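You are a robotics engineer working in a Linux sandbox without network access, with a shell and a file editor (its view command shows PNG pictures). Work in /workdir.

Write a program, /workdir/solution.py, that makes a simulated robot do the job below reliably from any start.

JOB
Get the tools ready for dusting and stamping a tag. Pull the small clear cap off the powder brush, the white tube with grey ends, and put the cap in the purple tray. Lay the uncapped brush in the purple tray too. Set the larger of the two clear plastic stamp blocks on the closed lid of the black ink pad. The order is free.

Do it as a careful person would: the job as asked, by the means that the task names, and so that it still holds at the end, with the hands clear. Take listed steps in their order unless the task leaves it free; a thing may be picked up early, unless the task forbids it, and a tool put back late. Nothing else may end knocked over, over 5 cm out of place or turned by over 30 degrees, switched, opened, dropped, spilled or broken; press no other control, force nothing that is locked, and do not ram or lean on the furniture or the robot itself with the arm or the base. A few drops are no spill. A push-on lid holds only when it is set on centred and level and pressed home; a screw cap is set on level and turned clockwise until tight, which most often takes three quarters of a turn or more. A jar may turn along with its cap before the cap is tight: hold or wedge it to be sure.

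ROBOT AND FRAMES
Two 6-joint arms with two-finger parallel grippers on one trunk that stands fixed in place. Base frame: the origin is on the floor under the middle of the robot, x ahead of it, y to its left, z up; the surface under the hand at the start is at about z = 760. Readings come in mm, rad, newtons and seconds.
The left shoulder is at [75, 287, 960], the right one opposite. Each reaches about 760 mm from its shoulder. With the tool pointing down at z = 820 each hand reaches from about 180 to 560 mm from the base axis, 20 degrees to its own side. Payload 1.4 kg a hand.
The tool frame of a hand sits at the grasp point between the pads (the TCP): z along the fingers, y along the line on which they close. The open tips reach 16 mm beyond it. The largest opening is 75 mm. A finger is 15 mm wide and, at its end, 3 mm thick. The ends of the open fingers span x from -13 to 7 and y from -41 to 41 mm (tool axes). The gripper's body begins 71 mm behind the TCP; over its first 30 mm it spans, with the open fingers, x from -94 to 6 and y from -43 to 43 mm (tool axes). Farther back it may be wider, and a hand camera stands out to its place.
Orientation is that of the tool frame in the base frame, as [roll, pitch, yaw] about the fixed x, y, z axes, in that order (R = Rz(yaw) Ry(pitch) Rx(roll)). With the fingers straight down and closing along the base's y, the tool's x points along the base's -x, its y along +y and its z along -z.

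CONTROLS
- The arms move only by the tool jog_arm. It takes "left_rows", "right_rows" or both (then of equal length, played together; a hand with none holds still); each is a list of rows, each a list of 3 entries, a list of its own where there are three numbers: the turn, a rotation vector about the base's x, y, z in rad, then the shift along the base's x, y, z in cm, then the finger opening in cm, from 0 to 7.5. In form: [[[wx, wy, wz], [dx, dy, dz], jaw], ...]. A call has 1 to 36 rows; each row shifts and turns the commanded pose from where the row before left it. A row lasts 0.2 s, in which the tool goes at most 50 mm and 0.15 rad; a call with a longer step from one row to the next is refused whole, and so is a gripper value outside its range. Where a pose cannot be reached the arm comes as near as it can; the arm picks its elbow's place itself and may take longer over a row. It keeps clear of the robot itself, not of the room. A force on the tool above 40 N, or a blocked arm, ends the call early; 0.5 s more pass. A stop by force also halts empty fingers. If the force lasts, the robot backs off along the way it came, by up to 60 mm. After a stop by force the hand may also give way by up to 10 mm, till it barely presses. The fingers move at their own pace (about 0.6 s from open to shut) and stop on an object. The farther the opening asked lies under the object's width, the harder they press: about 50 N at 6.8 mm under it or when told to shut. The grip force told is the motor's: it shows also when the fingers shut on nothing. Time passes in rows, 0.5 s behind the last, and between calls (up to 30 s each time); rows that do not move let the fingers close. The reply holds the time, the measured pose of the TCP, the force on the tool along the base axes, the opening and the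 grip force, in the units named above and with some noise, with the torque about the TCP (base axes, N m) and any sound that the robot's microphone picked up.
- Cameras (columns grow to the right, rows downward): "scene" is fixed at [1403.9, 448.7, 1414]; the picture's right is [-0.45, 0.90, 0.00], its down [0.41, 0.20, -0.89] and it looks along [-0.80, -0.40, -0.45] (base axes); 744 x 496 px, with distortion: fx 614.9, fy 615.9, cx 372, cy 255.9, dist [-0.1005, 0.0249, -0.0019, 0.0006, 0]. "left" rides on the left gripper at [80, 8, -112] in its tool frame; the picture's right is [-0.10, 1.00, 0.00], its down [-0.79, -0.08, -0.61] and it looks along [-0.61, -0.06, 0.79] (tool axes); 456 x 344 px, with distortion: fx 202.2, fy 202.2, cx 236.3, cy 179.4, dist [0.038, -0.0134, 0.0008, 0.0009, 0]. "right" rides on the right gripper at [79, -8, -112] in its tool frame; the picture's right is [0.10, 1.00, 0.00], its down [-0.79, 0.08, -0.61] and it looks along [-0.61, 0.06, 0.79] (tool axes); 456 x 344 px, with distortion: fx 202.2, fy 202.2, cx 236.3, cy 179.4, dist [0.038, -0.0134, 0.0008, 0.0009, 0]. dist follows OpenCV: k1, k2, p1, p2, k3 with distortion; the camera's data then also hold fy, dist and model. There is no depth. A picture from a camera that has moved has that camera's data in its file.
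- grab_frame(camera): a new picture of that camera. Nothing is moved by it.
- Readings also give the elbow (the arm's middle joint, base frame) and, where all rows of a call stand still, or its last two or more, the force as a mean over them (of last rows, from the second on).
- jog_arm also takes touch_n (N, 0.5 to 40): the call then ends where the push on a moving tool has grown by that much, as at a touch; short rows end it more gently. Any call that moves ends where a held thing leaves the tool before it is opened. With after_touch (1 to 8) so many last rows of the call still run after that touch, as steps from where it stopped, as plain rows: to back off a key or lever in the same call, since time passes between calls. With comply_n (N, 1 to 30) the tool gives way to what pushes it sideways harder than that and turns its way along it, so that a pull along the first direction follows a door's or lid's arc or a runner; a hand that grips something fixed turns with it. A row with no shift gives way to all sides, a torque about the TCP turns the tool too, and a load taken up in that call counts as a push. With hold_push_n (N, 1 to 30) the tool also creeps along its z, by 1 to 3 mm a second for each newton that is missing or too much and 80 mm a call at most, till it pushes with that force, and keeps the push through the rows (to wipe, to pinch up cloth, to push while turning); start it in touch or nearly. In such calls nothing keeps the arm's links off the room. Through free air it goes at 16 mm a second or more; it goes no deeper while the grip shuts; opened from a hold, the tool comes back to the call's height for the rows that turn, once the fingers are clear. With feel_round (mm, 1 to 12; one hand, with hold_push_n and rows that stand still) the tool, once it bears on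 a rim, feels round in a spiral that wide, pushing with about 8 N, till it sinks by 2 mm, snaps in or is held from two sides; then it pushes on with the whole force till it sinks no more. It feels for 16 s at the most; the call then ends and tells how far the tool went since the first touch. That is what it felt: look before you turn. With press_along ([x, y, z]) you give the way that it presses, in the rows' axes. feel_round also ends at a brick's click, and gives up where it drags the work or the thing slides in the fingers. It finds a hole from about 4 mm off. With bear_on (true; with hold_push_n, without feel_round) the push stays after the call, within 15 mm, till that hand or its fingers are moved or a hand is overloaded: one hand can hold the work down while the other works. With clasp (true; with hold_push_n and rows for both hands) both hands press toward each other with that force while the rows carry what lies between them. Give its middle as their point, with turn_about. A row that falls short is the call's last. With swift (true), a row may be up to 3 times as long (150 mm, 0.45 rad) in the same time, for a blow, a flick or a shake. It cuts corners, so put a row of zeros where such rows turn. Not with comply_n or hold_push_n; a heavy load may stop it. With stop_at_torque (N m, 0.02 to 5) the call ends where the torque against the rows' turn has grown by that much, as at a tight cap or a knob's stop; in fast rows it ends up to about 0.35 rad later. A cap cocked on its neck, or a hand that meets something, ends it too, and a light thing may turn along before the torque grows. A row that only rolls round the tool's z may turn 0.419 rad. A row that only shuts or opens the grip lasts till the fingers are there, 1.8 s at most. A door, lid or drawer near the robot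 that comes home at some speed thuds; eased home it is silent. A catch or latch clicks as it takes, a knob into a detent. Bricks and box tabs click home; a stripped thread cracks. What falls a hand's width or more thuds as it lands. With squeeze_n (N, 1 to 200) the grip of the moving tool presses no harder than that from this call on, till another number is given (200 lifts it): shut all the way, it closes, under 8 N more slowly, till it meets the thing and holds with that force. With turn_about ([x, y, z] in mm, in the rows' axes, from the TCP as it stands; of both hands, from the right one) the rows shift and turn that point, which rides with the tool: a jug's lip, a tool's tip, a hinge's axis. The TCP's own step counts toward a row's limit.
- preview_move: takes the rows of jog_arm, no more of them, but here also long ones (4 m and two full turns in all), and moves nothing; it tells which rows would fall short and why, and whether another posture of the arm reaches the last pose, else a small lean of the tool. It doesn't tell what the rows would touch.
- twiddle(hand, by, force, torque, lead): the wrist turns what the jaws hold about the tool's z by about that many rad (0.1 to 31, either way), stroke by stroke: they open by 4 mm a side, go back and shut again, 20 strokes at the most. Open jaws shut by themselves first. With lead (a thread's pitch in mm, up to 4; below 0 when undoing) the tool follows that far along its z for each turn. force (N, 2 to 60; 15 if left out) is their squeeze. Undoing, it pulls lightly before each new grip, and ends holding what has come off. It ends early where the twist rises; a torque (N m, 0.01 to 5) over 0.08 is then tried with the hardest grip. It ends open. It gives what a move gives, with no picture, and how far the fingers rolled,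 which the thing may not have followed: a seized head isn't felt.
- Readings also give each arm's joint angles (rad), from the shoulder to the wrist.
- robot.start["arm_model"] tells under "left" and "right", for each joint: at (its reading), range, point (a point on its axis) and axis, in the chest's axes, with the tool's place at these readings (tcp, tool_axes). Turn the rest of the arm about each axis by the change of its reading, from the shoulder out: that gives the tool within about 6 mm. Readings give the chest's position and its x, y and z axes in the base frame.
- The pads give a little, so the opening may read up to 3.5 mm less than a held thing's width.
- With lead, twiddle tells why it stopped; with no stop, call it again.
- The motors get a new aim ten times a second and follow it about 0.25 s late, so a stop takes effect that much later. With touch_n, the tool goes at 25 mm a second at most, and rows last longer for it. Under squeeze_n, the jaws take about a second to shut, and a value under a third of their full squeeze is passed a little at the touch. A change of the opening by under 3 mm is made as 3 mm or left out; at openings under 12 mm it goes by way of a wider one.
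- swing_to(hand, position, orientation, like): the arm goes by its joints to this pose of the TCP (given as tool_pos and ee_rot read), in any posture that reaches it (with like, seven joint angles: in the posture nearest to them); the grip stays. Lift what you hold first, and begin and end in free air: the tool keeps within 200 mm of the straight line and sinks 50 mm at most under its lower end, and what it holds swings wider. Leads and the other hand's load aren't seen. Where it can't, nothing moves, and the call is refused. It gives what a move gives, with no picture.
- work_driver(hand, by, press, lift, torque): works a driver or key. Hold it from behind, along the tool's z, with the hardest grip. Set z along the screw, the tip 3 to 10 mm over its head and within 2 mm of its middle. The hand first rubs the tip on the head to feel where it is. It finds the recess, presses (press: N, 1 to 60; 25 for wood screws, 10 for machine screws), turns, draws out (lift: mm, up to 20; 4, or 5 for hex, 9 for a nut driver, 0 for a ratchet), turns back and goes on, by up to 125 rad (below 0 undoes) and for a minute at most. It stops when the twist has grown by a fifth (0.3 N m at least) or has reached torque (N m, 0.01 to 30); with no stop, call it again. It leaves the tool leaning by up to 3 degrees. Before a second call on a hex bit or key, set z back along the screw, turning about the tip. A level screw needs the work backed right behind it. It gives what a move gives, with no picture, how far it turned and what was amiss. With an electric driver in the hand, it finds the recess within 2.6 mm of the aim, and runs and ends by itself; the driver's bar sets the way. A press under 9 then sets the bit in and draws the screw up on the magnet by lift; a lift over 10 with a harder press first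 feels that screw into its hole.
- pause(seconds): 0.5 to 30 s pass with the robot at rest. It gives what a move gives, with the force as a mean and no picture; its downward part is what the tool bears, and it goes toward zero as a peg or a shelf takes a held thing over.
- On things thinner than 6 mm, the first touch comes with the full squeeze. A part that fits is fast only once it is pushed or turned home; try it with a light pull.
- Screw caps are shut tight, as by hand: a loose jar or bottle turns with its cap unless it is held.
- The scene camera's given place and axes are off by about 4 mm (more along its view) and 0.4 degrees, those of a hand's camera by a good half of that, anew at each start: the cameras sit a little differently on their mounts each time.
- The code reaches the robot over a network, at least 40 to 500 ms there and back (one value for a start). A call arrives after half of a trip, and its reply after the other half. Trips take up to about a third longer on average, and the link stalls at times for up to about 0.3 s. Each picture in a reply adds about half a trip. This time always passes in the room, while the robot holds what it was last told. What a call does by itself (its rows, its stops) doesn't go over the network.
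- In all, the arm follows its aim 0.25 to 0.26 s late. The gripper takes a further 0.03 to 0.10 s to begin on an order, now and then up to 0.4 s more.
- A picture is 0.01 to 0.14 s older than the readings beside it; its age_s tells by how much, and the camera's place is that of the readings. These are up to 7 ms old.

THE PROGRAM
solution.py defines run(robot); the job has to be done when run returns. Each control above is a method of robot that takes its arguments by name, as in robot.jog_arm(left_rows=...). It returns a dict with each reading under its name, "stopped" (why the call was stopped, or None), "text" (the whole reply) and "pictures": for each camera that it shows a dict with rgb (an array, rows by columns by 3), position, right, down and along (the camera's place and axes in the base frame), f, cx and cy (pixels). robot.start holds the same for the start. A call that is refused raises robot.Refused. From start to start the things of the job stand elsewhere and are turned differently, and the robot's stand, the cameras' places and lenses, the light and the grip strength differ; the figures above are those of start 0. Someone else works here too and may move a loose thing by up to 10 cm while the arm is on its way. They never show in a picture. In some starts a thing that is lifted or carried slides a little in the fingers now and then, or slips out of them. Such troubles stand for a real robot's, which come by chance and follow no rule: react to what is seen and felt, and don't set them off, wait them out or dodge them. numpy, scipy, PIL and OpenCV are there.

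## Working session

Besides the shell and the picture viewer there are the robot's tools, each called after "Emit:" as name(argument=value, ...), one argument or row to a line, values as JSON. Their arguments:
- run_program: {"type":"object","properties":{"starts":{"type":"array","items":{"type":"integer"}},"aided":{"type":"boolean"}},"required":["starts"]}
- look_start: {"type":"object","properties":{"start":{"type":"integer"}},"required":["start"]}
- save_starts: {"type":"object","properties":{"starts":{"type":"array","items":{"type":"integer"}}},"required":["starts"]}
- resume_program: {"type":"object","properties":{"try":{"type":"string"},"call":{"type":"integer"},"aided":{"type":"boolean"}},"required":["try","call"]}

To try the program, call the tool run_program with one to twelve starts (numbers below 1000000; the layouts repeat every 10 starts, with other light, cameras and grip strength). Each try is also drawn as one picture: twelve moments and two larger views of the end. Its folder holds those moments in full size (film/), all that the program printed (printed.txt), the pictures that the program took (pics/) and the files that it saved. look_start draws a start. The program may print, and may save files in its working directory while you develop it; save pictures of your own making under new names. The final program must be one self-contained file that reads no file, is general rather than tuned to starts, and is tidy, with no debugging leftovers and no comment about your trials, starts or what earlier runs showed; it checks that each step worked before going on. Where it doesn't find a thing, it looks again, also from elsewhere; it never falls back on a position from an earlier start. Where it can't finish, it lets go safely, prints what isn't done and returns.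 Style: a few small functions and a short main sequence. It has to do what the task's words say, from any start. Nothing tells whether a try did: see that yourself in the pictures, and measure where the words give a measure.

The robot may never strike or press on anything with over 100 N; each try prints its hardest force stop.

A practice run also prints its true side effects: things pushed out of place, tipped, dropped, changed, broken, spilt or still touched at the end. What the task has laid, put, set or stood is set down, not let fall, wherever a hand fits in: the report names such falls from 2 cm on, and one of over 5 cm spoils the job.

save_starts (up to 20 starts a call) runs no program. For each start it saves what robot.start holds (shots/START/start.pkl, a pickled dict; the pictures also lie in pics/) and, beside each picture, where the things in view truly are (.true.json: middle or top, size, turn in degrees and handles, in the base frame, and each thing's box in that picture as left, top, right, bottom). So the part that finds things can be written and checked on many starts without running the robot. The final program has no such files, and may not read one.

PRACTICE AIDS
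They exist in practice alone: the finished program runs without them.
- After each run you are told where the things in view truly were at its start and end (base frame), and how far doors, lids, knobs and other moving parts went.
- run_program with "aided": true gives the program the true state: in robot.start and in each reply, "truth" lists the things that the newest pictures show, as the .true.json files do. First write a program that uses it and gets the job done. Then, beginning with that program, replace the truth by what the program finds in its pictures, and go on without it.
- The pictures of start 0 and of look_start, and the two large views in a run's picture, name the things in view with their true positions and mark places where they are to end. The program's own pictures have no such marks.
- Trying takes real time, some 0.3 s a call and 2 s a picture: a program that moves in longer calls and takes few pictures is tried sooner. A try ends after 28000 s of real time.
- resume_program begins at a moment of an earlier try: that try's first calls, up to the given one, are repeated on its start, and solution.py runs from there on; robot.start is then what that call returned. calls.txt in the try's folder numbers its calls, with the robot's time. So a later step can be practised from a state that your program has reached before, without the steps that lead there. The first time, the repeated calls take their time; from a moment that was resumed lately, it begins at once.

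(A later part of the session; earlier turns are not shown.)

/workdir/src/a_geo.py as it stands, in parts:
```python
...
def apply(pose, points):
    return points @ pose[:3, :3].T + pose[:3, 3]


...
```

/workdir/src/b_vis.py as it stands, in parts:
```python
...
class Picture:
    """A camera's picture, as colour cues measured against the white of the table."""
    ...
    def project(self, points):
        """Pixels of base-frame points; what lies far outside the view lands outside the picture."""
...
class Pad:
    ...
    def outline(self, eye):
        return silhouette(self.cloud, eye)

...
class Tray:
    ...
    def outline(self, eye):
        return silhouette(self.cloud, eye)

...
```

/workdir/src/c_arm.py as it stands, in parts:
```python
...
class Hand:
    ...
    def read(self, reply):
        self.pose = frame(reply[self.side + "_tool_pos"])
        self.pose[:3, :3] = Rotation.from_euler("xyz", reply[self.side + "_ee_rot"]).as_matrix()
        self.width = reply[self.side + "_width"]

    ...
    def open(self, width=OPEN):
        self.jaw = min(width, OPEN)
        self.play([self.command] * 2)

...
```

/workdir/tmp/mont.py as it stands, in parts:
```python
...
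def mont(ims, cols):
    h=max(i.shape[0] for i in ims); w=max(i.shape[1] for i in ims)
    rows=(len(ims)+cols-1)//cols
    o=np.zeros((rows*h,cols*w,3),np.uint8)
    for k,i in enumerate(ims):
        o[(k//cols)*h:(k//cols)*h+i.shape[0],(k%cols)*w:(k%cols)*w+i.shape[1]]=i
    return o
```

```bash
cd /workdir && cat build.sh && cat src/a_geo.py src/b_vis.py
```

```text
#!/bin/sh
cd /workdir; cat src/a_geo.py src/b_vis.py src/c_arm.py src/d_job.py > solution.py
[ "$1" = final ] || cat src/z_dev.py >> solution.py
python -m py_compile solution.py
"""Uncap the powder brush, lay cap and brush in the tray, and set the large stamp on the ink pad.

Lengths are in mm and poses are 4 x 4 matrices in the base frame. A hand's readings are off by
degrees, so a hand always works from the pose in which its own camera has just seen the thing.
"""
from collections import namedtuple

import cv2
import numpy as np
from numpy.linalg import inv, norm
from scipy.optimize import least_squares
from scipy.spatial import ConvexHull
from scipy.spatial.transform import Rotation

TABLE = 760.0
X, Y, Z = np.eye(3)
DEG = np.pi / 180


class Setback(Exception):
    """A step did not work; it may be tried again."""


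# ---------------------------------------------------------------- geometry

def frame(place=(0, 0, 0), turn=(0, 0, 0)):
    pose = np.eye(4)
    pose[:3, :3] = Rotation.from_rotvec(turn).as_matrix()
    pose[:3, 3] = place
    return pose


def apply(pose, points):
    return points @ pose[:3, :3].T + pose[:3, 3]


def nudged(pose, shift=(0, 0, 0), turn=(0, 0, 0)):
    """The pose shifted along the base's axes and turned about its own origin."""
    result = frame(turn=turn) @ pose
    result[:3, 3] = pose[:3, 3] + shift
    return result


def difference(start, end):
    """The shift and the turn that take one pose to another."""
    return end[:3, 3] - start[:3, 3], Rotation.from_matrix(end[:3, :3] @ start[:3, :3].T).as_rotvec()


def heading(angle):
    return np.stack([np.cos(angle), np.sin(angle), np.zeros_like(angle)], axis=-1)


def bearing(vector):
    return np.arctan2(vector[1], vector[0])


def unit(vectors):
    return vectors / norm(vectors, axis=-1, keepdims=True)


def ramp(value, low, high):
    return np.clip((value - low) / (high - low), 0, 1)


# ---------------------------------------------------------------- seeing

CELL = 2.5
GRID = np.stack(np.meshgrid(np.arange(130, 860, CELL), np.arange(-480, 480, CELL), [0.0]), axis=-1)[:, :, 0]


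class Picture:
    """A camera's picture, as colour cues measured against the white of the table."""

    def __init__(self, data):
        self.data = data
        self.eye = np.asarray(data["position"], float)
        self.axes = np.array([data["right"], data["down"], data["along"]], float)
        rgb = cv2.GaussianBlur(data["rgb"].astype(np.float32), (0, 0), 0.7)
        top = self.sample(rgb, self.project(GRID + TABLE * Z)).reshape(-1, 3)
        pale = top.min(axis=1)
        self.rgb = rgb / np.median(top[pale >= np.percentile(pale[pale > 0], 85)], axis=0)
        red, green, blue = np.log(self.rgb + 0.03).transpose(2, 0, 1)
        self.light = self.rgb.mean(axis=2)
        self.log_light = np.log(self.light + 0.03)
        tint = (green + blue) / 2 - red
        plain = ramp(abs(blue - green), 0.09, 0.05) * ramp(self.light, 0.25, 0.35)
        self.dark = ramp(self.light, 0.45, 0.25)
        self.purple = ramp(blue - green, 0.1, 0.35) * ramp(red - green, -0.05, 0.03) * ramp(blue - green, 0.9, 0.7)
        self.white = plain * ramp(abs(tint), 0.07, 0.035)
        self.grey = ramp(abs(blue - green), 0.09, 0.05) * ramp(tint, 0.02, 0.06) * ramp(tint, 0.22, 0.14) \
            * ramp(self.light, 0.15, 0.25)
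        table = cv2.erode(plain * ramp(abs(tint), 0.12, 0.08), np.ones((3, 3)))
        usual = cv2.blur(tint * table, (41, 41)) / (cv2.blur(table, (41, 41)) + 1e-3)
        self.glass = np.clip((tint - usual) / 0.03, -1, 1.5) * table

    def project(self, points):
        """Pixels of base-frame points; what lies far outside the view lands outside the picture."""
        d = self.data
        k1, k2, p1, p2, k3 = d["dist"]
        x, y, depth = np.moveaxis((points - self.eye) @ self.axes.T, -1, 0)
        x, y = x / np.maximum(depth, 1), y / np.maximum(depth, 1)
        r = np.minimum(x * x + y * y, 2.5)
        gain = 1 + k1 * r + k2 * r ** 2 + k3 * r ** 3
        dx, dy = 2 * p1 * x * y + p2 * (r + 2 * x * x), p1 * (r + 2 * y * y) + 2 * p2 * x * y
        near = r < 2.5
        return np.stack([d["cx"] + d["f"] * (x * gain + dx * near), d["cy"] + d["fy"] * (y * gain + dy * near)], -1)

    @staticmethod
    def sample(image, pixels):
        return cv2.remap(image, np.clip(pixels, -9, 9999).astype(np.float32), None, cv2.INTER_LINEAR)

    def shows(self, pixels):
        rows, columns = self.light.shape
        return ((pixels > 3) & (pixels < [columns - 4, rows - 4])).all(axis=-1)


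def rounded_box(length, width, radius, z):
    corners = heading(np.linspace(0, 90 * DEG, 5)) * radius + [length / 2 - radius, width / 2 - radius, z]
    return np.concatenate([corners * [i, j, 1] for i in (1, -1) for j in (1, -1)])


def ring(along, radius, count=32):
    return heading(np.arange(count) * 2 * np.pi / count)[:, [2, 0, 1]] * radius + along * X


def silhouette(cloud, eye):
    """Points on a convex body's outline as seen from the eye, and the outward directions there."""
    view = unit(cloud.mean(axis=0) - eye)
    sideways = np.linalg.svd(view[None])[2][1:]
    corners = cloud[ConvexHull((cloud - eye) @ sideways.T / ((cloud - eye) @ view)[:, None]).vertices]
    sides = np.roll(corners, -1, axis=0) - corners
    ends = np.r_[0, np.cumsum(norm(np.cross(sides, view), axis=1))]
    index, share = np.divmod(np.interp(np.arange(1, ends[-1], 3.0), ends, np.arange(len(ends))), 1)
    index = index.astype(int)
    points = corners[index] + share[:, None] * sides[index]
    outward = unit(np.cross(sides[index], points - eye))
    return points, outward * np.sign(np.sum(outward * (points - cloud.mean(axis=0)), axis=1))[:, None]


def box(u, v, length, width):
    return lambda x, y: (abs(x - u) <= length / 2) & (abs(y - v) <= width / 2)


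def arc(radius, width, middle=0.0, span=360.0):
    return lambda x, y: (abs(np.hypot(x, y) - radius) <= width / 2) & \
        (np.cos(np.arctan2(y, x) - middle * DEG) >= np.cos(span / 2 * DEG))


class Pad:
    name, height, yaws, top = "ink pad", 8.5, range(0, 180, 15), 8.5
    cloud = np.r_[rounded_box(94, 65, 3, 8), rounded_box(92, 63, 3, -8.5)]

    def likeness(self, mean):
        flanks = [box(0, 58, 70, 12), box(0, -58, 70, 12), box(70, 0, 12, 45), box(-70, 0, 12, 45)]
        bright = np.sort([1 - mean("dark", flank) for flank in flanks], axis=0)
        return ramp(mean("dark", box(0, 0, 90, 60)), 0.4, 1) * bright[1] * (0.5 + 0.5 * bright[0]) \
            * ramp(mean("white", arc(80, 16)), 0.1, 0.5)

    def outline(self, eye):
        return silhouette(self.cloud, eye)

    def contrast(self, picture, across):
        return (across(np.minimum(picture.light, 0.8), 1.5) - across(np.minimum(picture.light, 0.8), -1.5)) / 0.3


class Tray:
    name, height, yaws, floor = "tray", 14.0, range(0, 180, 12), -11.0
    cloud = np.r_[rounded_box(160, 110, 14, 6), rounded_box(144, 94, 8, -14)]

    def likeness(self, mean):
        halves = [mean("purple", box(u, 0, 78, 106)) for u in (-39, 39)]
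        return np.minimum(*halves) * (1 - mean("purple", box(0, 0, 260, 200)))

    def outline(self, eye):
        return silhouette(self.cloud, eye)

    def contrast(self, picture, across):
        blue = picture.rgb[..., 2] - picture.rgb[..., 1]
        return (across(blue, -1.5) - across(blue, 1.5)) / 0.12 * ramp(across(picture.purple, -2.5), 0, 0.5)


class Stamp:
    name, height, yaws = "large stamp", 6.5, (0, 15, 30)

    def likeness(self, mean):
        outside = mean("glass", arc(52, 10))
        walls = np.sort([mean("glass", arc(30.5, 8, middle, 60)) - outside for middle in range(0, 360, 60)], axis=0)
        return ramp(walls[1:4].mean(axis=0), 0, 1) * ramp(walls.mean(axis=0) - mean("glass", arc(0, 26)), -0.1, 0.3) \
            * ramp(mean("white", arc(0, 40)), 0.5, 0.9)

    def outline(self, eye):
        angles = np.arange(64) * 2 * np.pi / 64
        return heading(angles) * (30.4 + 1.5 * np.cos(8 * angles))[:, None], heading(angles)

    def contrast(self, picture, across):
        near = [across(picture.glass, offset) for offset in (-1.5, 0, 1.5)]
        return 2 * (sum(near) / 3 - (across(picture.glass, -5) + across(picture.glass, 5)) / 2)


class Brush:
    """Its x runs from the grey base to the bristles."""
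    name, height, yaws = "brush", 16.0, range(0, 360, 8)
    along, radius = (-65.5, -63, -58, -45, -30, -15, 0, 20, 36.5), (13, 16.5, 18.2, 18.2, 17.6, 16.6, 15.4, 13.6, 12.2)
    cloud = np.concatenate(list(map(ring, along, radius)))

    def likeness(self, mean):
        base, neck = box(-56, 0, 14, 22), box(47, 0, 16, 12)
        rear, front = box(-34, 0, 14, 22), box(24, 0, 16, 12)
        flanks = sum(mean("log_light", box(-5, v, 60, 8), 0) for v in (-19, 19)) / 2
        step = lambda light, dark: ramp(mean("log_light", light, 8) - mean("log_light", dark, 8), 0.05, 0.5)
        return mean("grey", base, 8) * mean("white", box(-5, 0, 70, 16), 8) * step(rear, base) \
            * np.sqrt(step(front, neck) * ramp(mean("log_light", box(-5, 0, 60, 12), 8) - flanks, -0.1, 0.3))

    def outline(self, eye):
        points, outward = silhouette(self.cloud, eye)
        keep = points[:, 0] < 34
        bands = np.r_[ring(-45, 17.9, 40), ring(36.5, 12.2, 32)]
        bands = bands[np.sum(unit(bands * [0, 1, 1]) * unit(eye - bands), axis=1) > 0.25]
        across = unit(np.cross(np.cross(X, bands), bands - eye))
        return np.r_[points[keep], bands], np.r_[outward[keep], across]

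    def contrast(self, picture, across):
        shade = np.sqrt(picture.rgb)
        return norm(across(shade, 1.5) - across(shade, -1.5), axis=-1) / 0.12


PAD, TRAY, STAMP, BRUSH = Pad(), Tray(), Stamp(), Brush()
FROM_AFAR, FROM_HAND = (30, 30, 0.5, 0.5, 0.5, 15), (30, 30, 8, 3, 3, 15)
Sighting = namedtuple("Sighting", "pose support")


def guesses(picture, thing, count=4):
    """Resting poses at which the table, seen from above, looks most like the thing."""
    x, y = np.meshgrid(*[np.arange(-52, 53) * CELL] * 2)
    views = {}

    def score(yaw):
        def mean(cue, region, rise=0):
            if (cue, rise) not in views:
                pixels = picture.project(GRID + (TABLE + thing.height + rise) * Z)
                views[cue, rise] = picture.sample(getattr(picture, cue), pixels)
            kernel = region(x * np.cos(yaw) + y * np.sin(yaw), y * np.cos(yaw) - x * np.sin(yaw))
            return cv2.filter2D(views[cue, rise], -1, kernel / kernel.sum(), borderType=cv2.BORDER_CONSTANT)
        return thing.likeness(mean)

    found = []
    for yaw in np.array(thing.yaws) * DEG:
        scores = np.nan_to_num(score(yaw))
        cell = np.unravel_index(scores.argmax(), scores.shape)
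        found.append((scores[cell], frame(GRID[cell] + (TABLE + thing.height) * Z, yaw * Z)))
    return sorted(found, key=lambda item: -item[0])[:count]


def fit(picture, thing, guess, slack):
    """Fit the thing's outline to the picture's edges; slack is the guess's doubt in mm and degrees."""
    slack = np.array(slack) * [1, 1, 1, DEG, DEG, DEG]
    pixels_per_mm = picture.data["f"] / norm(guess[:3, 3] - picture.eye)
    change = np.zeros(6)
    posed = lambda c: nudged(guess, c[:3] * slack[:3], c[3:] * slack[3:])
    for reach in np.maximum(np.array([12, 7, 4, 2.5, 2, 2]) * pixels_per_mm, 2.5):
        pose = posed(change)
        points, outward = thing.outline(apply(inv(pose), picture.eye))
        pixels = picture.project(apply(pose, points))
        normals = unit(picture.project(apply(pose, points + outward)) - pixels)
        steps = np.arange(-reach, reach, 0.25)
        line = lambda offset: pixels[:, None] + (steps[:, None] + offset) * normals[:, None]
        contrast = thing.contrast(picture, lambda image, offset: picture.sample(image, line(offset)))
        best = np.argmax(contrast * np.exp(-0.5 * (steps / reach) ** 2), axis=1)
        edges = pixels + steps[best, None] * normals
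        weights = ramp(contrast[np.arange(len(best)), best], 0.2, 1) * picture.shows(edges)
        miss = lambda c: np.sum((picture.project(apply(posed(c), points)) - edges) * normals, axis=1)
        spread = 0.3 + reach / 8
        trust = weights * np.sqrt(30 / len(weights))
        change = least_squares(lambda c: np.r_[trust * np.arcsinh(miss(c) / spread), c], change, max_nfev=12).x
    return Sighting(posed(change), np.mean(weights * (abs(miss(change)) < 1.2)))
```

```bash
cd /workdir && cat src/c_arm.py src/d_job.py src/z_dev.py
```

```text
# ---------------------------------------------------------------- moving

DOWN = frame(turn=np.pi * X)
FRICTION = np.array([0.18, 0.65, 0.38, 0.25, 0.18, 0.3]) * DEG
OPEN = 75.0


class Hand:
    """One arm with its gripper and camera."""

    def __init__(self, robot, side):
        self.robot, self.side = robot, side
        self.sign = 1 if side == "left" else -1
        self.shoulder = np.array([60, 300 * self.sign, 960.0])
        self.home = frame((270, 380 * self.sign, 950), np.pi * Z) @ DOWN
        self.jaw = OPEN
        self.read(robot.start)
        self.command = self.pose

    def read(self, reply):
        self.pose = frame(reply[self.side + "_tool_pos"])
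        self.pose[:3, :3] = Rotation.from_euler("xyz", reply[self.side + "_ee_rot"]).as_matrix()
        self.width = reply[self.side + "_width"]

    def joints(self, pose):
        """Joint angles for a tool pose, and the distance from shoulder to wrist that it asks for."""
        x, _, z, place = pose[:3].T
        wrist = place - 166.3 * z - 44 * x - self.shoulder
        out, side = heading(bearing(wrist)), heading(bearing(wrist) + np.pi / 2)
        pitch = np.arctan2(-z[2], z @ out)
        far, high = wrist @ out - 20 - 74 * np.cos(pitch), wrist[2] + 74 * np.sin(pitch)
        span = np.hypot(far, high)
        corner = lambda a, b: np.arccos(np.clip((a * a + span * span - b * b) / (2 * a * span), -1, 1))
        upper = np.arctan2(high, far) + corner(264, 252.2)
        fore = np.arctan2(high, far) - corner(252.2, 264) - 0.2402
        level = -np.sin(pitch) * out - np.cos(pitch) * Z
        roll = np.arctan2(x @ np.cross(z, level), x @ level)
        return np.array([bearing(wrist), np.pi / 2 - upper, upper - fore, pitch + fore, np.arcsin(z @ side), roll]), span

    def pose_at(self, q):
        return frame(self.shoulder, q[0] * Z) @ frame(20 * X, q[1] * Y) @ frame(264 * Z, (q[2] - np.pi / 2) * Y) \
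            @ frame((245, 0, 60), q[3] * Y) @ frame(74 * X, q[4] * Z) @ frame(turn=q[5] * X) \
            @ frame((166.3, 0, -44), np.pi / 2 * Y)

    def strain(self, pose):
        """How near a pose comes to the arm's limits: 0 is easy, 1 is the end of the range."""
        q, span = self.joints(pose)
        return max(ramp(span, 470, 514), ramp(span, 200, 140), ramp(abs(q[3]), 1.25, 1.53),
                   ramp(abs(q[4]), 1.1, 1.5), ramp(abs(q[5]), 1.6, 2.05))

    def play(self, poses, **options):
        """Send tool poses, a row each."""
        steps = [difference(a, b) for a, b in zip([self.command] + poses, poses)]
        rows = [[turn.tolist(), (shift / 10).tolist(), self.jaw / 10] for shift, turn in steps]
        for first in range(0, len(rows), 36):
            reply = self.robot.jog_arm(**{self.side + "_rows": rows[first:first + 36]}, **options)
            self.read(reply)
            if reply["stopped"]:
                self.command = self.pose
                raise Setback(f"the {self.side} hand {reply['stopped']}")
        self.command = poses[-1]

    def follow(self, path):
        """Follow tool poses, leading each joint by its friction."""
        now = self.joints(self.pose)[0]
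        lead = self.joints(self.command)[0] - now
        poses = []
        for pose in path:
            q = self.joints(pose)[0]
            way = np.clip((q - now) / (0.1 * DEG), -1, 1)
            lead = way * np.clip(np.sign(way) * lead, FRICTION, 4 * FRICTION)
            poses.append(self.pose_at(q + lead))
            now = q
        self.play(poses)

    def move(self, goal, step=20.0, within=None):
        """Go straight to a pose, in steps of some mm; with a tolerance, correct by the readings."""
        for _ in range(4 if within else 1):
            shift, turn = difference(self.pose, goal)
            count = int(max(norm(shift) / step, norm(turn) / 0.08)) + 1
            self.follow([nudged(self.pose, shift * s, turn * s) for s in np.arange(1, count + 1) / count])
            if within and norm(difference(self.pose, goal)[0]) < within:
                break

    def travel(self, goal):
        """Go to a far pose by the joints, rising first and sinking last."""
        if self.strain(goal) >= 1:
            raise Setback(f"the {self.side} hand cannot reach there")
        start, end = self.joints(self.pose)[0], self.joints(goal)[0]
        low, high = sorted([self.pose[2, 3], goal[2, 3]])
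        count = int(max(norm(difference(self.pose, goal)[0]) / 25, norm(end - start) / 0.08)) + 2
        shares = np.arange(1, count + 1) / count
        path = [self.pose_at(start + (end - start) * s) for s in shares]
        for pose, share in zip(path, shares):
            pose[2, 3] = max(pose[2, 3], self.pose[2, 3] + (goal[2, 3] - self.pose[2, 3]) * share)
        self.follow(path)

    def grip(self, force):
        self.jaw = 0.0
        self.play([self.command] * 3, squeeze_n=force)

    def open(self, width=OPEN):
        self.jaw = min(width, OPEN)
        self.play([self.command] * 2)

    def picture(self):
        return Picture(self.robot.grab_frame(camera=self.side)["pictures"][self.side])


# ---------------------------------------------------------------- planning

def resting(thing, pose, base=TABLE):
    """The pose levelled and set on a surface."""
    return frame([*pose[:2, 3], base + thing.height], bearing(pose[:3, 0]) * Z)


def spun(pose, axis, degrees):
    return [pose @ frame(turn=angle * DEG * axis) for angle in degrees]


def pinch(point, pitch, flip=0):
    """A grasp from above in a thing's frame: the point lies between the finger ends; pitch lowers the camera."""
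    return frame(point, flip * DEG * Z) @ frame(turn=pitch * DEG * Y) @ DOWN @ frame((2, 0, -11))


def raised(pose, height):
    """A tool pose higher up, and drawn back along its lean."""
    return nudged(pose, height * (Z - 0.5 * pose[:3, 2] * [1, 1, 0]))


def effort(hand, pose):
    strain = max(hand.strain(pose), hand.strain(raised(pose, 70)))
    return np.inf if strain >= 0.97 else 2 * strain ** 2 + 4 * pose[2, 1] ** 2 + 0.5 * pose[2, 0] ** 2


def easiest(hand, poses, grasp):
    """The least effort with which a hand can have this grasp at one of the poses, and that pose's index."""
    efforts = [effort(hand, pose @ grasp) for pose in poses]
    return min(efforts), int(np.argmin(efforts))


def plan(hand, grasps, sources, targets):
    """The least effort to carry a thing from a source to a target, and the tool pose that picks it up."""
    options = []
    for grasp in grasps:
        cost, index = easiest(hand, sources, grasp)
        options.append((cost + easiest(hand, targets, grasp)[0], sources[index] @ grasp))
    return min(options, key=lambda option: option[0])


def clear_spot(picture, brush, hands):
    """A bare place on the table, handy for both arms; the brush's own place counts as bare."""
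    bare = picture.white.copy()
    around = picture.project(apply(brush, np.r_[ring(-85, 36), ring(85, 30)]))
    cv2.fillConvexPoly(bare, cv2.convexHull(around.astype(np.int32)), 1.0)
    top = picture.sample(cv2.medianBlur(bare, 5), picture.project(GRID + TABLE * Z))
    room = cv2.distanceTransform((top > 0.5).astype(np.uint8), cv2.DIST_L2, 5) * CELL
    reach = np.max([norm(GRID - hand.shoulder * [1, 1, 0], axis=2) for hand in hands], axis=0)
    merit = np.minimum(room, 110) - 0.6 * np.maximum(reach - 500, 0)
    return GRID[np.unravel_index(merit.argmax(), merit.shape)] + TABLE * Z


# ---------------------------------------------------------------- handling

ROLLS = range(-36, 37, 6)
STAMP_GRASPS = [pinch((0, 0, 2), 20)]
BRUSH_GRASPS = [pinch((-12, 0, -6), pitch, flip) for pitch in range(0, 36, 7) for flip in (0, 180)]
CAP_END = 68.6
CAP_GRASP = frame((CAP_END - 9, 0, 0), 60 * DEG * Y) @ frame(turn=np.pi * Z) @ frame(turn=0 * Y) @ DOWN
IN_HAND = (6, 2, 5, 1, 6, 2)


def spot_thing(picture, thing, slack, expected=None):
    if expected is not None:
        seen = fit(picture, thing, expected, slack)
        if seen.support > 0.7:
            return seen.pose
    found = [(fit(picture, thing, guess, slack), likeness) for likeness, guess in guesses(picture, thing)]
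    seen, likeness = max(found, key=lambda item: item[0].support * item[1] ** 0.25)
    if seen.support < 0.45:
        raise Setback(f"the {thing.name} is not in sight")
    return seen.pose


def home_in(hand, thing, pose, tool_for, heights):
    """Come down over a thing, looking again at each height; returns its pose as the hand last saw it."""
    hand.travel(raised(tool_for(pose), heights[0]))
    pose = spot_thing(hand.picture(), thing, FROM_HAND)
    for height in heights[1:]:
        hand.move(raised(tool_for(pose), height), within=3)
        pose = spot_thing(hand.picture(), thing, FROM_HAND, pose)
    return pose


def pick(hand, thing, pose, tool_for, force):
    hand.open()
    pose = home_in(hand, thing, pose, tool_for, (75, 45, 25))
    hand.move(nudged(tool_for(pose), 22 * Z), within=1.5)
    hand.move(tool_for(pose), step=8, within=1.5)
    hand.picture()
    hand.grip(force)
    print(thing.name, "width", hand.width)
    held = inv(hand.pose) @ pose
    hand.move(nudged(hand.pose, 45 * Z), step=12)
    hand.picture()
    return held


def put(hand, tool, gap):
    hand.move(nudged(tool, 15 * Z), within=2)
    hand.move(nudged(tool, -2 * Z), step=5)
    print("put: left", difference(hand.pose, tool)[0].round(1))
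    hand.picture()
    hand.open(hand.width + gap)
    hand.move(nudged(hand.pose, 35 * Z), step=10)
    hand.move(raised(hand.pose, 35))
    hand.open()
    hand.picture()


def tray_berths(tray, side):
    floor = tray @ frame((0, -12 * side, TRAY.floor + BRUSH.height))
    return [pose for end in spun(floor, Z, (0, 180)) for pose in spun(end @ frame(turn=4 * DEG * Y), X, ROLLS)]


def run(robot):
    left, right = hands = Hand(robot, "left"), Hand(robot, "right")
    for hand in hands:
        hand.travel(hand.home)
    scene = Picture(robot.grab_frame(camera="scene")["pictures"]["scene"])
    stamp, pad, brush, tray = (resting(t, spot_thing(scene, t, FROM_AFAR)) for t in (STAMP, PAD, BRUSH, TRAY))

    on_pad = lambda pad: spun(pad @ frame((PAD.top + STAMP.height) * Z), Z, range(0, 360, 10))
    flats = lambda stamp: spun(stamp, Z, np.arange(22.5, 360, 45))
    held = pick(right, STAMP, stamp, lambda pose: plan(right, STAMP_GRASPS, flats(pose), on_pad(pad))[1], 25)
    held = inv(STAMP_GRASPS[0])
    tool_for = lambda pose: on_pad(pose)[easiest(right, on_pad(pose), inv(held))[1]] @ inv(held)
    pad = home_in(right, PAD, pad, tool_for, (50, 30))
    put(right, tool_for(pad), 20)

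    spot = clear_spot(scene, brush, hands)
    print("spot", spot)
    grasp = pinch((-12, 0, -6), 0)
    rolled = lambda pose: spun(pose, X, ROLLS)
    held = pick(right, BRUSH, brush, lambda pose: rolled(pose)[easiest(right, rolled(pose), grasp)[1]] @ grasp, 40)
    held = inv(right.pose) @ fit(right.picture(), BRUSH, right.pose @ inv(grasp), (6, 6, 4, 4, 4, 4)).pose
    print("held", difference(inv(grasp), held))
    cap_grasp = frame((CAP_END - 9, 0, 0), -30 * DEG * Y) @ frame(turn=90 * DEG * Y) @ frame(turn=0 * Z) @ DOWN
    cap_grasp = frame((CAP_END - 9, 0, 0)) @ frame(turn=120 * DEG * Y) @ DOWN @ frame((2, 0, -9))
    shown = [frame(spot + 90 * Z, angle * DEG * Z) @ frame(turn=-40 * DEG * Y) for angle in range(80, 150, 5)]
    show = min(shown, key=lambda pose: right.strain(pose @ inv(held)) ** 2 + left.strain(pose @ cap_grasp) ** 2
               + 0.1 * abs(left.joints(pose @ cap_grasp)[0][4]))
    print("show", np.degrees(bearing(show[:3, 0])), right.strain(show @ inv(held)), left.strain(show @ cap_grasp))
    right.move(nudged(right.pose, 25 * Z))
    right.travel(show @ inv(held))
    brush = fit(right.picture(), BRUSH, right.pose @ held, (6, 6, 4, 4, 4, 4)).pose
    left.travel(brush @ frame(90 * X) @ cap_grasp)
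    for back in (60, 30, 30, 0):
        left.move(brush @ frame(back * X) @ cap_grasp, within=1.5)
        picture = left.picture()
        starts = [brush @ frame((i, j, 0)) for i in (-14, 0, 14) for j in (-14, 0, 14)] if back == 60 else [brush]
        seen = max((fit(picture, BRUSH, start, (12, 12, 12, 4, 4, 4)) for start in starts), key=lambda s: s.support)
        print(back, seen.support, difference(brush, seen.pose))
        brush = seen.pose
    right.picture()
    left.grip(30)
    print("cap width", left.width)
    right.picture()
    robot.grab_frame(camera="scene")
    start = left.pose
    for pull in range(10, 71, 10):
        left.play([nudged(left.command, 5 * brush[:3, 0]), nudged(left.command, 10 * brush[:3, 0])])
        reply = robot.pause(seconds=0.5)
        print(pull, difference(start, left.pose)[0].round(1), left.width, reply["left_contact_force"], reply["right_tool_pos"],
              reply["right_contact_force"], reply["right_width"])
    right.read(reply)
    left.picture()
    right.picture()

    corners = [(u, v) for u in (-1, 1) for v in (-1, 1)]
    stands = lambda tray: [tray @ frame((50 * u, 26 * v, TRAY.floor - 40.6), angle * DEG * Z) @ frame(turn=-90 * DEG * Y)
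                           for u, v in corners for angle in range(0, 360, 15)]
    index = easiest(left, stands(tray), cap_grasp)[1]
    corner = stands(tray)[index] @ cap_grasp
    tool_for = lambda pose: min((s @ cap_grasp for s in stands(pose)),
                                key=lambda t: norm(t[:3, 3] - corner[:3, 3]) + 100 * norm(difference(t, corner)[1]))
    left.move(nudged(left.pose, 30 * Z))
    right.travel(nudged(right.pose, (-20, -60, 0)))
    tray = home_in(left, TRAY, tray, tool_for, (70, 35))
    side = np.sign(apply(inv(tray), tool_for(tray)[:3, 3])[1])
    put(left, tool_for(tray), 14)
    berths = tray_berths(tray, side)
    left.travel(left.home)

    relays = spun(frame(spot + BRUSH.height * Z), Z, range(0, 360, 15))
    relays = [pose @ frame(turn=4 * DEG * Y) for pose in relays]
    relay = min(relays, key=lambda pose: easiest(right, rolled(pose), inv(held))[0]
                + plan(left, BRUSH_GRASPS, rolled(pose), berths)[0])
    held = inv(right.pose) @ fit(right.picture(), BRUSH, right.pose @ held, (6, 6, 4, 4, 4, 4)).pose
    tool = rolled(relay)[easiest(right, rolled(relay), inv(held))[1]] @ inv(held)
    right.travel(raised(tool, 60))
    put(right, nudged(tool, -4 * Z), 20)
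    right.travel(right.home)

    grasp = min(BRUSH_GRASPS, key=lambda g: plan(left, [g], rolled(relay), berths)[0])
    pick(left, BRUSH, relay, lambda pose: rolled(pose)[easiest(left, rolled(pose), grasp)[1]] @ grasp, 40)
    held = inv(left.pose) @ fit(left.picture(), BRUSH, left.pose @ inv(grasp), (6, 6, 4, 4, 4, 4)).pose
    print("held", difference(inv(grasp), held))
    berth = berths[easiest(left, berths, inv(held))[1]] @ inv(held)
    tool_for = lambda pose: min((b @ inv(held) for s in (-1, 1) for b in tray_berths(pose, s)),
                                key=lambda t: norm(t[:3, 3] - berth[:3, 3]) + 300 * norm(difference(t, berth)[1]))
    tray = home_in(left, TRAY, tray, tool_for, (60, 40))
    put(left, tool_for(tray), 14)
    left.travel(left.home)


# ---- dev logging
import pickle, time, traceback
LOG = []
_init, _fit, _run = Picture.__init__, fit, run
def _pinit(self, data):
    _init(self, data); self.entry = dict(data=data, fits=[], tag="/".join(f.name for f in traceback.extract_stack()[-6:-1] if f.name not in ("picture", "<module>", "run", "_run_code", "<lambda>")), truth=LAST.get("truth"), cam=LAST.get("cam"), hands=dict(POSES)); LOG.append(self.entry)
Picture.__init__ = _pinit
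LAST, POSES = {}, {}
def fit(picture, thing, guess, *a, **k):
    s = _fit(picture, thing, guess, *a, **k); picture.entry["fits"].append((type(thing).__name__, guess, s.pose, s.support)); return s
class Spy:
    def __init__(self, robot): self.r = robot; self.Refused = robot.Refused; self.start = robot.start
    def __getattr__(self, name):
        def call(**k):
            r = getattr(self.r, name)(**k)
            if name == "grab_frame": LAST.update(truth=r.get("truth"), cam=k["camera"])
            for h in ("left", "right"):
                if h + "_tool_pos" in r: POSES[h] = (r[h + "_tool_pos"], r[h + "_ee_rot"], r[h + "_width"])
            if r["stopped"]: print("   STOP", name, r.get("clock"), r["stopped"][:150])
            extra = [l for l in r["text"].split("\n") if "heard" in l or "sound" in l]
            if extra: print("   SOUND", r.get("clock"), extra)
            return r
        return call
def run(robot):
    np.set_printoptions(precision=2, suppress=True, linewidth=160)
    try: _run(Spy(robot))
    finally: pickle.dump(LOG, open("log.pkl", "wb"))
```

```bash
cd /workdir && ls runs runs/005_start0 runs/005_start0/pics tmp && cat runs/005_start0/printed.txt && cat tmp/mont.py tmp/data.py tmp/tv.py
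```

```text
runs:
002_start0
003_start0
003_start1
003_start4
003_start5
003_start7
003_start8
005_start0

runs/005_start0:
calls.txt
film
film.png
log.pkl
pics
printed.txt
solution.py

runs/005_start0/pics:
000_left.json
000_left.png
000_right.json
000_right.png
000_scene.json
000_scene.png
004_scene.json
004_scene.png
008_right.json
008_right.png
012_right.json
012_right.png
014_right.json
014_right.png
020_right.json
020_right.png
024_right.json
024_right.png
026_right.json
026_right.png
030_right.json
030_right.png
033_right.json
033_right.png
039_right.json
039_right.png
044_right.json
044_right.png
047_right.json
047_right.png
049_right.json
049_right.png
057_right.json
057_right.png
061_right.json
061_right.png
062_right.json
062_right.png
066_right.json
066_right.png

tmp:
ana.py
ana2.py
b.png
base.py
data.py
geo.py
h.png
h2.png
kin.py
m0.png
m1.png
m2.png
mont.py
s.png
true.pkl
truecam.py
tv.py
large stamp width 62.9
put: left [ 1.7  1.1 -4.3]
spot [395.  -67.5 760. ]
brush width 30.7
held (array([-0.62,  3.04,  2.92]), array([-0.01, -0.01,  0.03]))
show 125.00000000000001 0.0 0.051684356184621076
Traceback (most recent call last):
  File "solution.py", line 619, in run
    try: _run(Spy(robot))
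         ~~~~^^^^^^^^^^^^
  File "solution.py", line 534, in run
    left.travel(brush @ frame(90 * X) @ cap_grasp)
    ~~~~~~~~~~~^^^^^^^^^^^^^^^^^^^^^^^^^^^^^^^^^^^
  File "solution.py", line 365, in travel
    raise Setback(f"the {self.side} hand cannot reach there")
<run_path>.Setback: the left hand cannot reach there
import cv2, numpy as np, sys
def mont(ims, cols):
    h=max(i.shape[0] for i in ims); w=max(i.shape[1] for i in ims)
    rows=(len(ims)+cols-1)//cols
    o=np.zeros((rows*h,cols*w,3),np.uint8)
    for k,i in enumerate(ims):
        o[(k//cols)*h:(k//cols)*h+i.shape[0],(k%cols)*w:(k%cols)*w+i.shape[1]]=i
    return o
import pickle, json, glob, numpy as np
NAMES={'brush':'anti-static powder brush','stamp':'large clear stamp','pad':'ink pad lid','tray':'powder tray'}
def truth(T):
    o={}
    for k,n in NAMES.items():
        t=T[n]; o[k]=(np.array(t.get('top',t.get('centre')),float),np.radians(-66 if k=='brush' else t['yaw']))
    return o
def layout(s): return truth({t['name']:t for t in json.load(open(f'/workdir/shots/{s%10}/pics/000_scene.true.json'))['things']})
def scenes():
    for f in sorted(glob.glob('/workdir/shots/*/start.pkl'),key=lambda f:int(f.split('/')[-2])):
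        s=int(f.split('/')[-2]); yield f's{s}',pickle.load(open(f,'rb'))['pictures']['scene'],layout(s)
def hands():
    for f in sorted(glob.glob('/workdir/shots/*/start.pkl'),key=lambda f:int(f.split('/')[-2])):
        s=int(f.split('/')[-2])
        for h in('left','right'): yield f'{h[0]}{s}',pickle.load(open(f,'rb'))['pictures'][h],layout(s)
def close():
    for s in(1,4,5,7):
        for i,l in enumerate(pickle.load(open(f'/workdir/runs/003_start{s}/log.pkl','rb'))[1][1:]):
            if l[4] is not None: yield f'c{s}.{i//2}',l[4],layout(s)
    for i,(tag,c,r) in enumerate(pickle.load(open('/workdir/runs/002_start0/log.pkl','rb'))):
        if c!='scene': yield f'c0.{i}',r['pictures'][c],layout(0)
import sys, time; sys.path.insert(0,'/workdir/tmp')
exec(open('/workdir/src/a_geo.py').read()+open('/workdir/src/b_vis.py').read())
import data
from multiprocessing import Pool
cv2.setNumThreads(1)
TH={'pad':PAD,'tray':TRAY,'stamp':STAMP,'brush':BRUSH}; PER={'pad':180,'tray':180,'stamp':45,'brush':360}
def one(a):
    n,c,T=a; p=Picture(c); o={}
    for k in sys.argv[2].split(','):
        th=TH[k]; t=time.time(); G=guesses(p,th); F=[(fit(p,th,g,FROM_AFAR if c['f']>300 else FROM_HAND),l) for l,g in G]; s,l=max(F,key=lambda f:f[0].support*f[1]**.25)
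        u=p.project(T[k][0]); vis=bool(p.shows(u)) and (c['f']>300 or u[1]<150)
        d=s.pose[:3,3]-T[k][0]; dy=(np.degrees(bearing(s.pose[:3,0])-T[k][1])+PER[k]/2)%PER[k]-PER[k]/2
        o[k]=(n,vis,norm(d[:2]),dy,l,s.support,time.time()-t,s.pose)
    return o
if __name__=='__main__':
    R=Pool(2).map(one,list(getattr(data,sys.argv[1])()))
    for k in R[0]:
        L=[r[k] for r in R]; tol=25 if sys.argv[1]=='scenes' else 50
        good=[l for l in L if l[2]<tol and (abs(l[3])<12 or k=='stamp')]; bad=[l for l in L if not any(l is g for g in good)]
        pc=lambda i,f=lambda x:x:np.percentile([f(l[i]) for l in good],[0,10,50,90,100]).round(2)
        print(k,len(good),'/',len(L),'err',pc(2),'yaw',pc(3,abs),'like',pc(4),'supp',pc(5),'t %.1f'%np.mean([l[6] for l in L]))
        print('  low good:',' '.join('%s(%.2f,%.2f)'%(l[0],l[4],l[5]) for l in sorted(good,key=lambda l:l[5]*l[4]**.25)[:5]))
        print('  missed:',' '.join('%s(%d,%d,%.2f,%.2f)'%(l[0],l[2],l[3],l[4],l[5]) for l in bad if l[1]))
        print('  false:',' '.join('%s(%d,%d,%.2f,%.2f)'%(l[0],l[2],l[3],l[4],l[5]) for l in sorted(bad,key=lambda l:-l[5]*l[4]**.25)[:5]))
```

View /workdir/runs/005_start0/film.png

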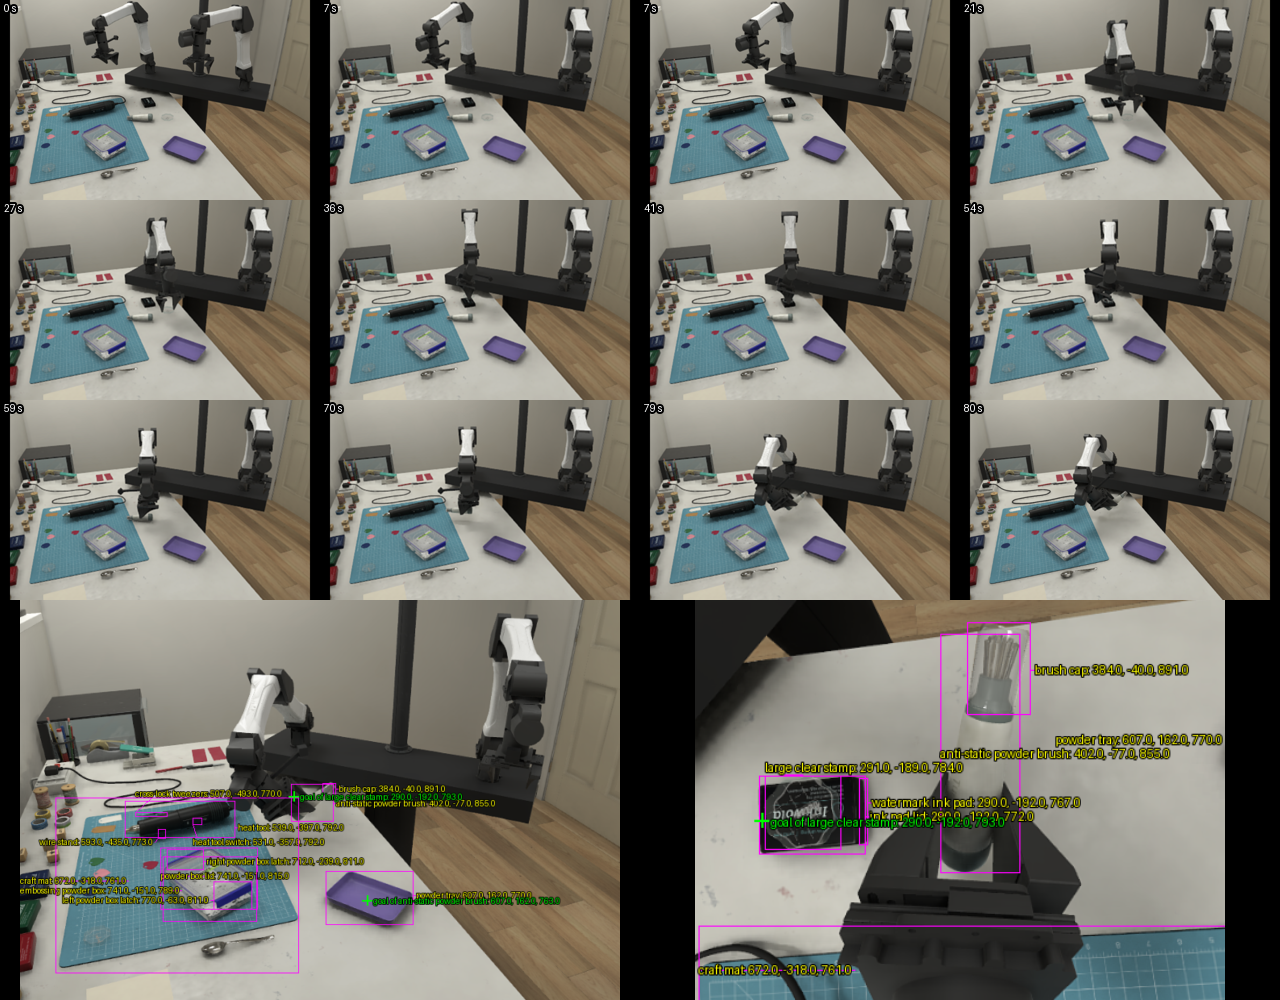

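```bash
cd /workdir && cat > tmp/show.py <<'EOF'
"""python tmp/show.py RUN first last [cols] [out] : pictures of a run with the last fit of each thing drawn"""
import sys, pickle, os; sys.path.insert(0,'/workdir/tmp')
exec(open('/workdir/src/a_geo.py').read()+open('/workdir/src/b_vis.py').read())
from mont import mont
L=pickle.load(open(f'/workdir/runs/{sys.argv[1]}/log.pkl','rb'))
idx=eval(sys.argv[2]) if len(sys.argv)>2 else range(len(L))
cols=int(sys.argv[3]) if len(sys.argv)>3 else 4
sc=float(sys.argv[5]) if len(sys.argv)>5 else 1
ims=[]
for i in idx:
    e=L[i]; p=Picture(e['data']); im=cv2.cvtColor(e['data']['rgb'],cv2.COLOR_RGB2BGR)
    k=sc*456/im.shape[1] if len(idx)>1 else sc
    im=cv2.resize(im,None,fx=k,fy=k,interpolation=cv2.INTER_CUBIC)
    best={}
    for n,g,pose,s in e['fits']:
        if n not in best or s>best[n][1]: best[n]=(pose,s)
    txt=f"{i} {e['cam']} {e['tag'][-28:]}"
    for j,(n,(pose,s)) in enumerate(best.items()):
        th=globals()[n]()
        pts=th.outline(apply(inv(pose),p.eye))[0]
        for u in p.project(apply(pose,pts)): cv2.circle(im,(int(round((u[0]+.5)*k-.5)),int(round((u[1]+.5)*k-.5))),0,(0,0,255),-1)
        cv2.putText(im,f"{n} {s:.2f}",(3,28+14*j),0,0.45,(0,0,255),1)
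    cv2.putText(im,txt,(3,12),0,0.45,(255,0,0),1)
    ims.append(im)
out=sys.argv[4] if len(sys.argv)>4 else 'm0'
cv2.imwrite(f'/workdir/tmp/{out}.png',mont(ims,cols)); print(len(L))
EOF
rm -f tmp/m0.png; OMP_NUM_THREADS=1 python tmp/show.py 005_start0 "range(1,17)" 4 m0
```

```text
17
```

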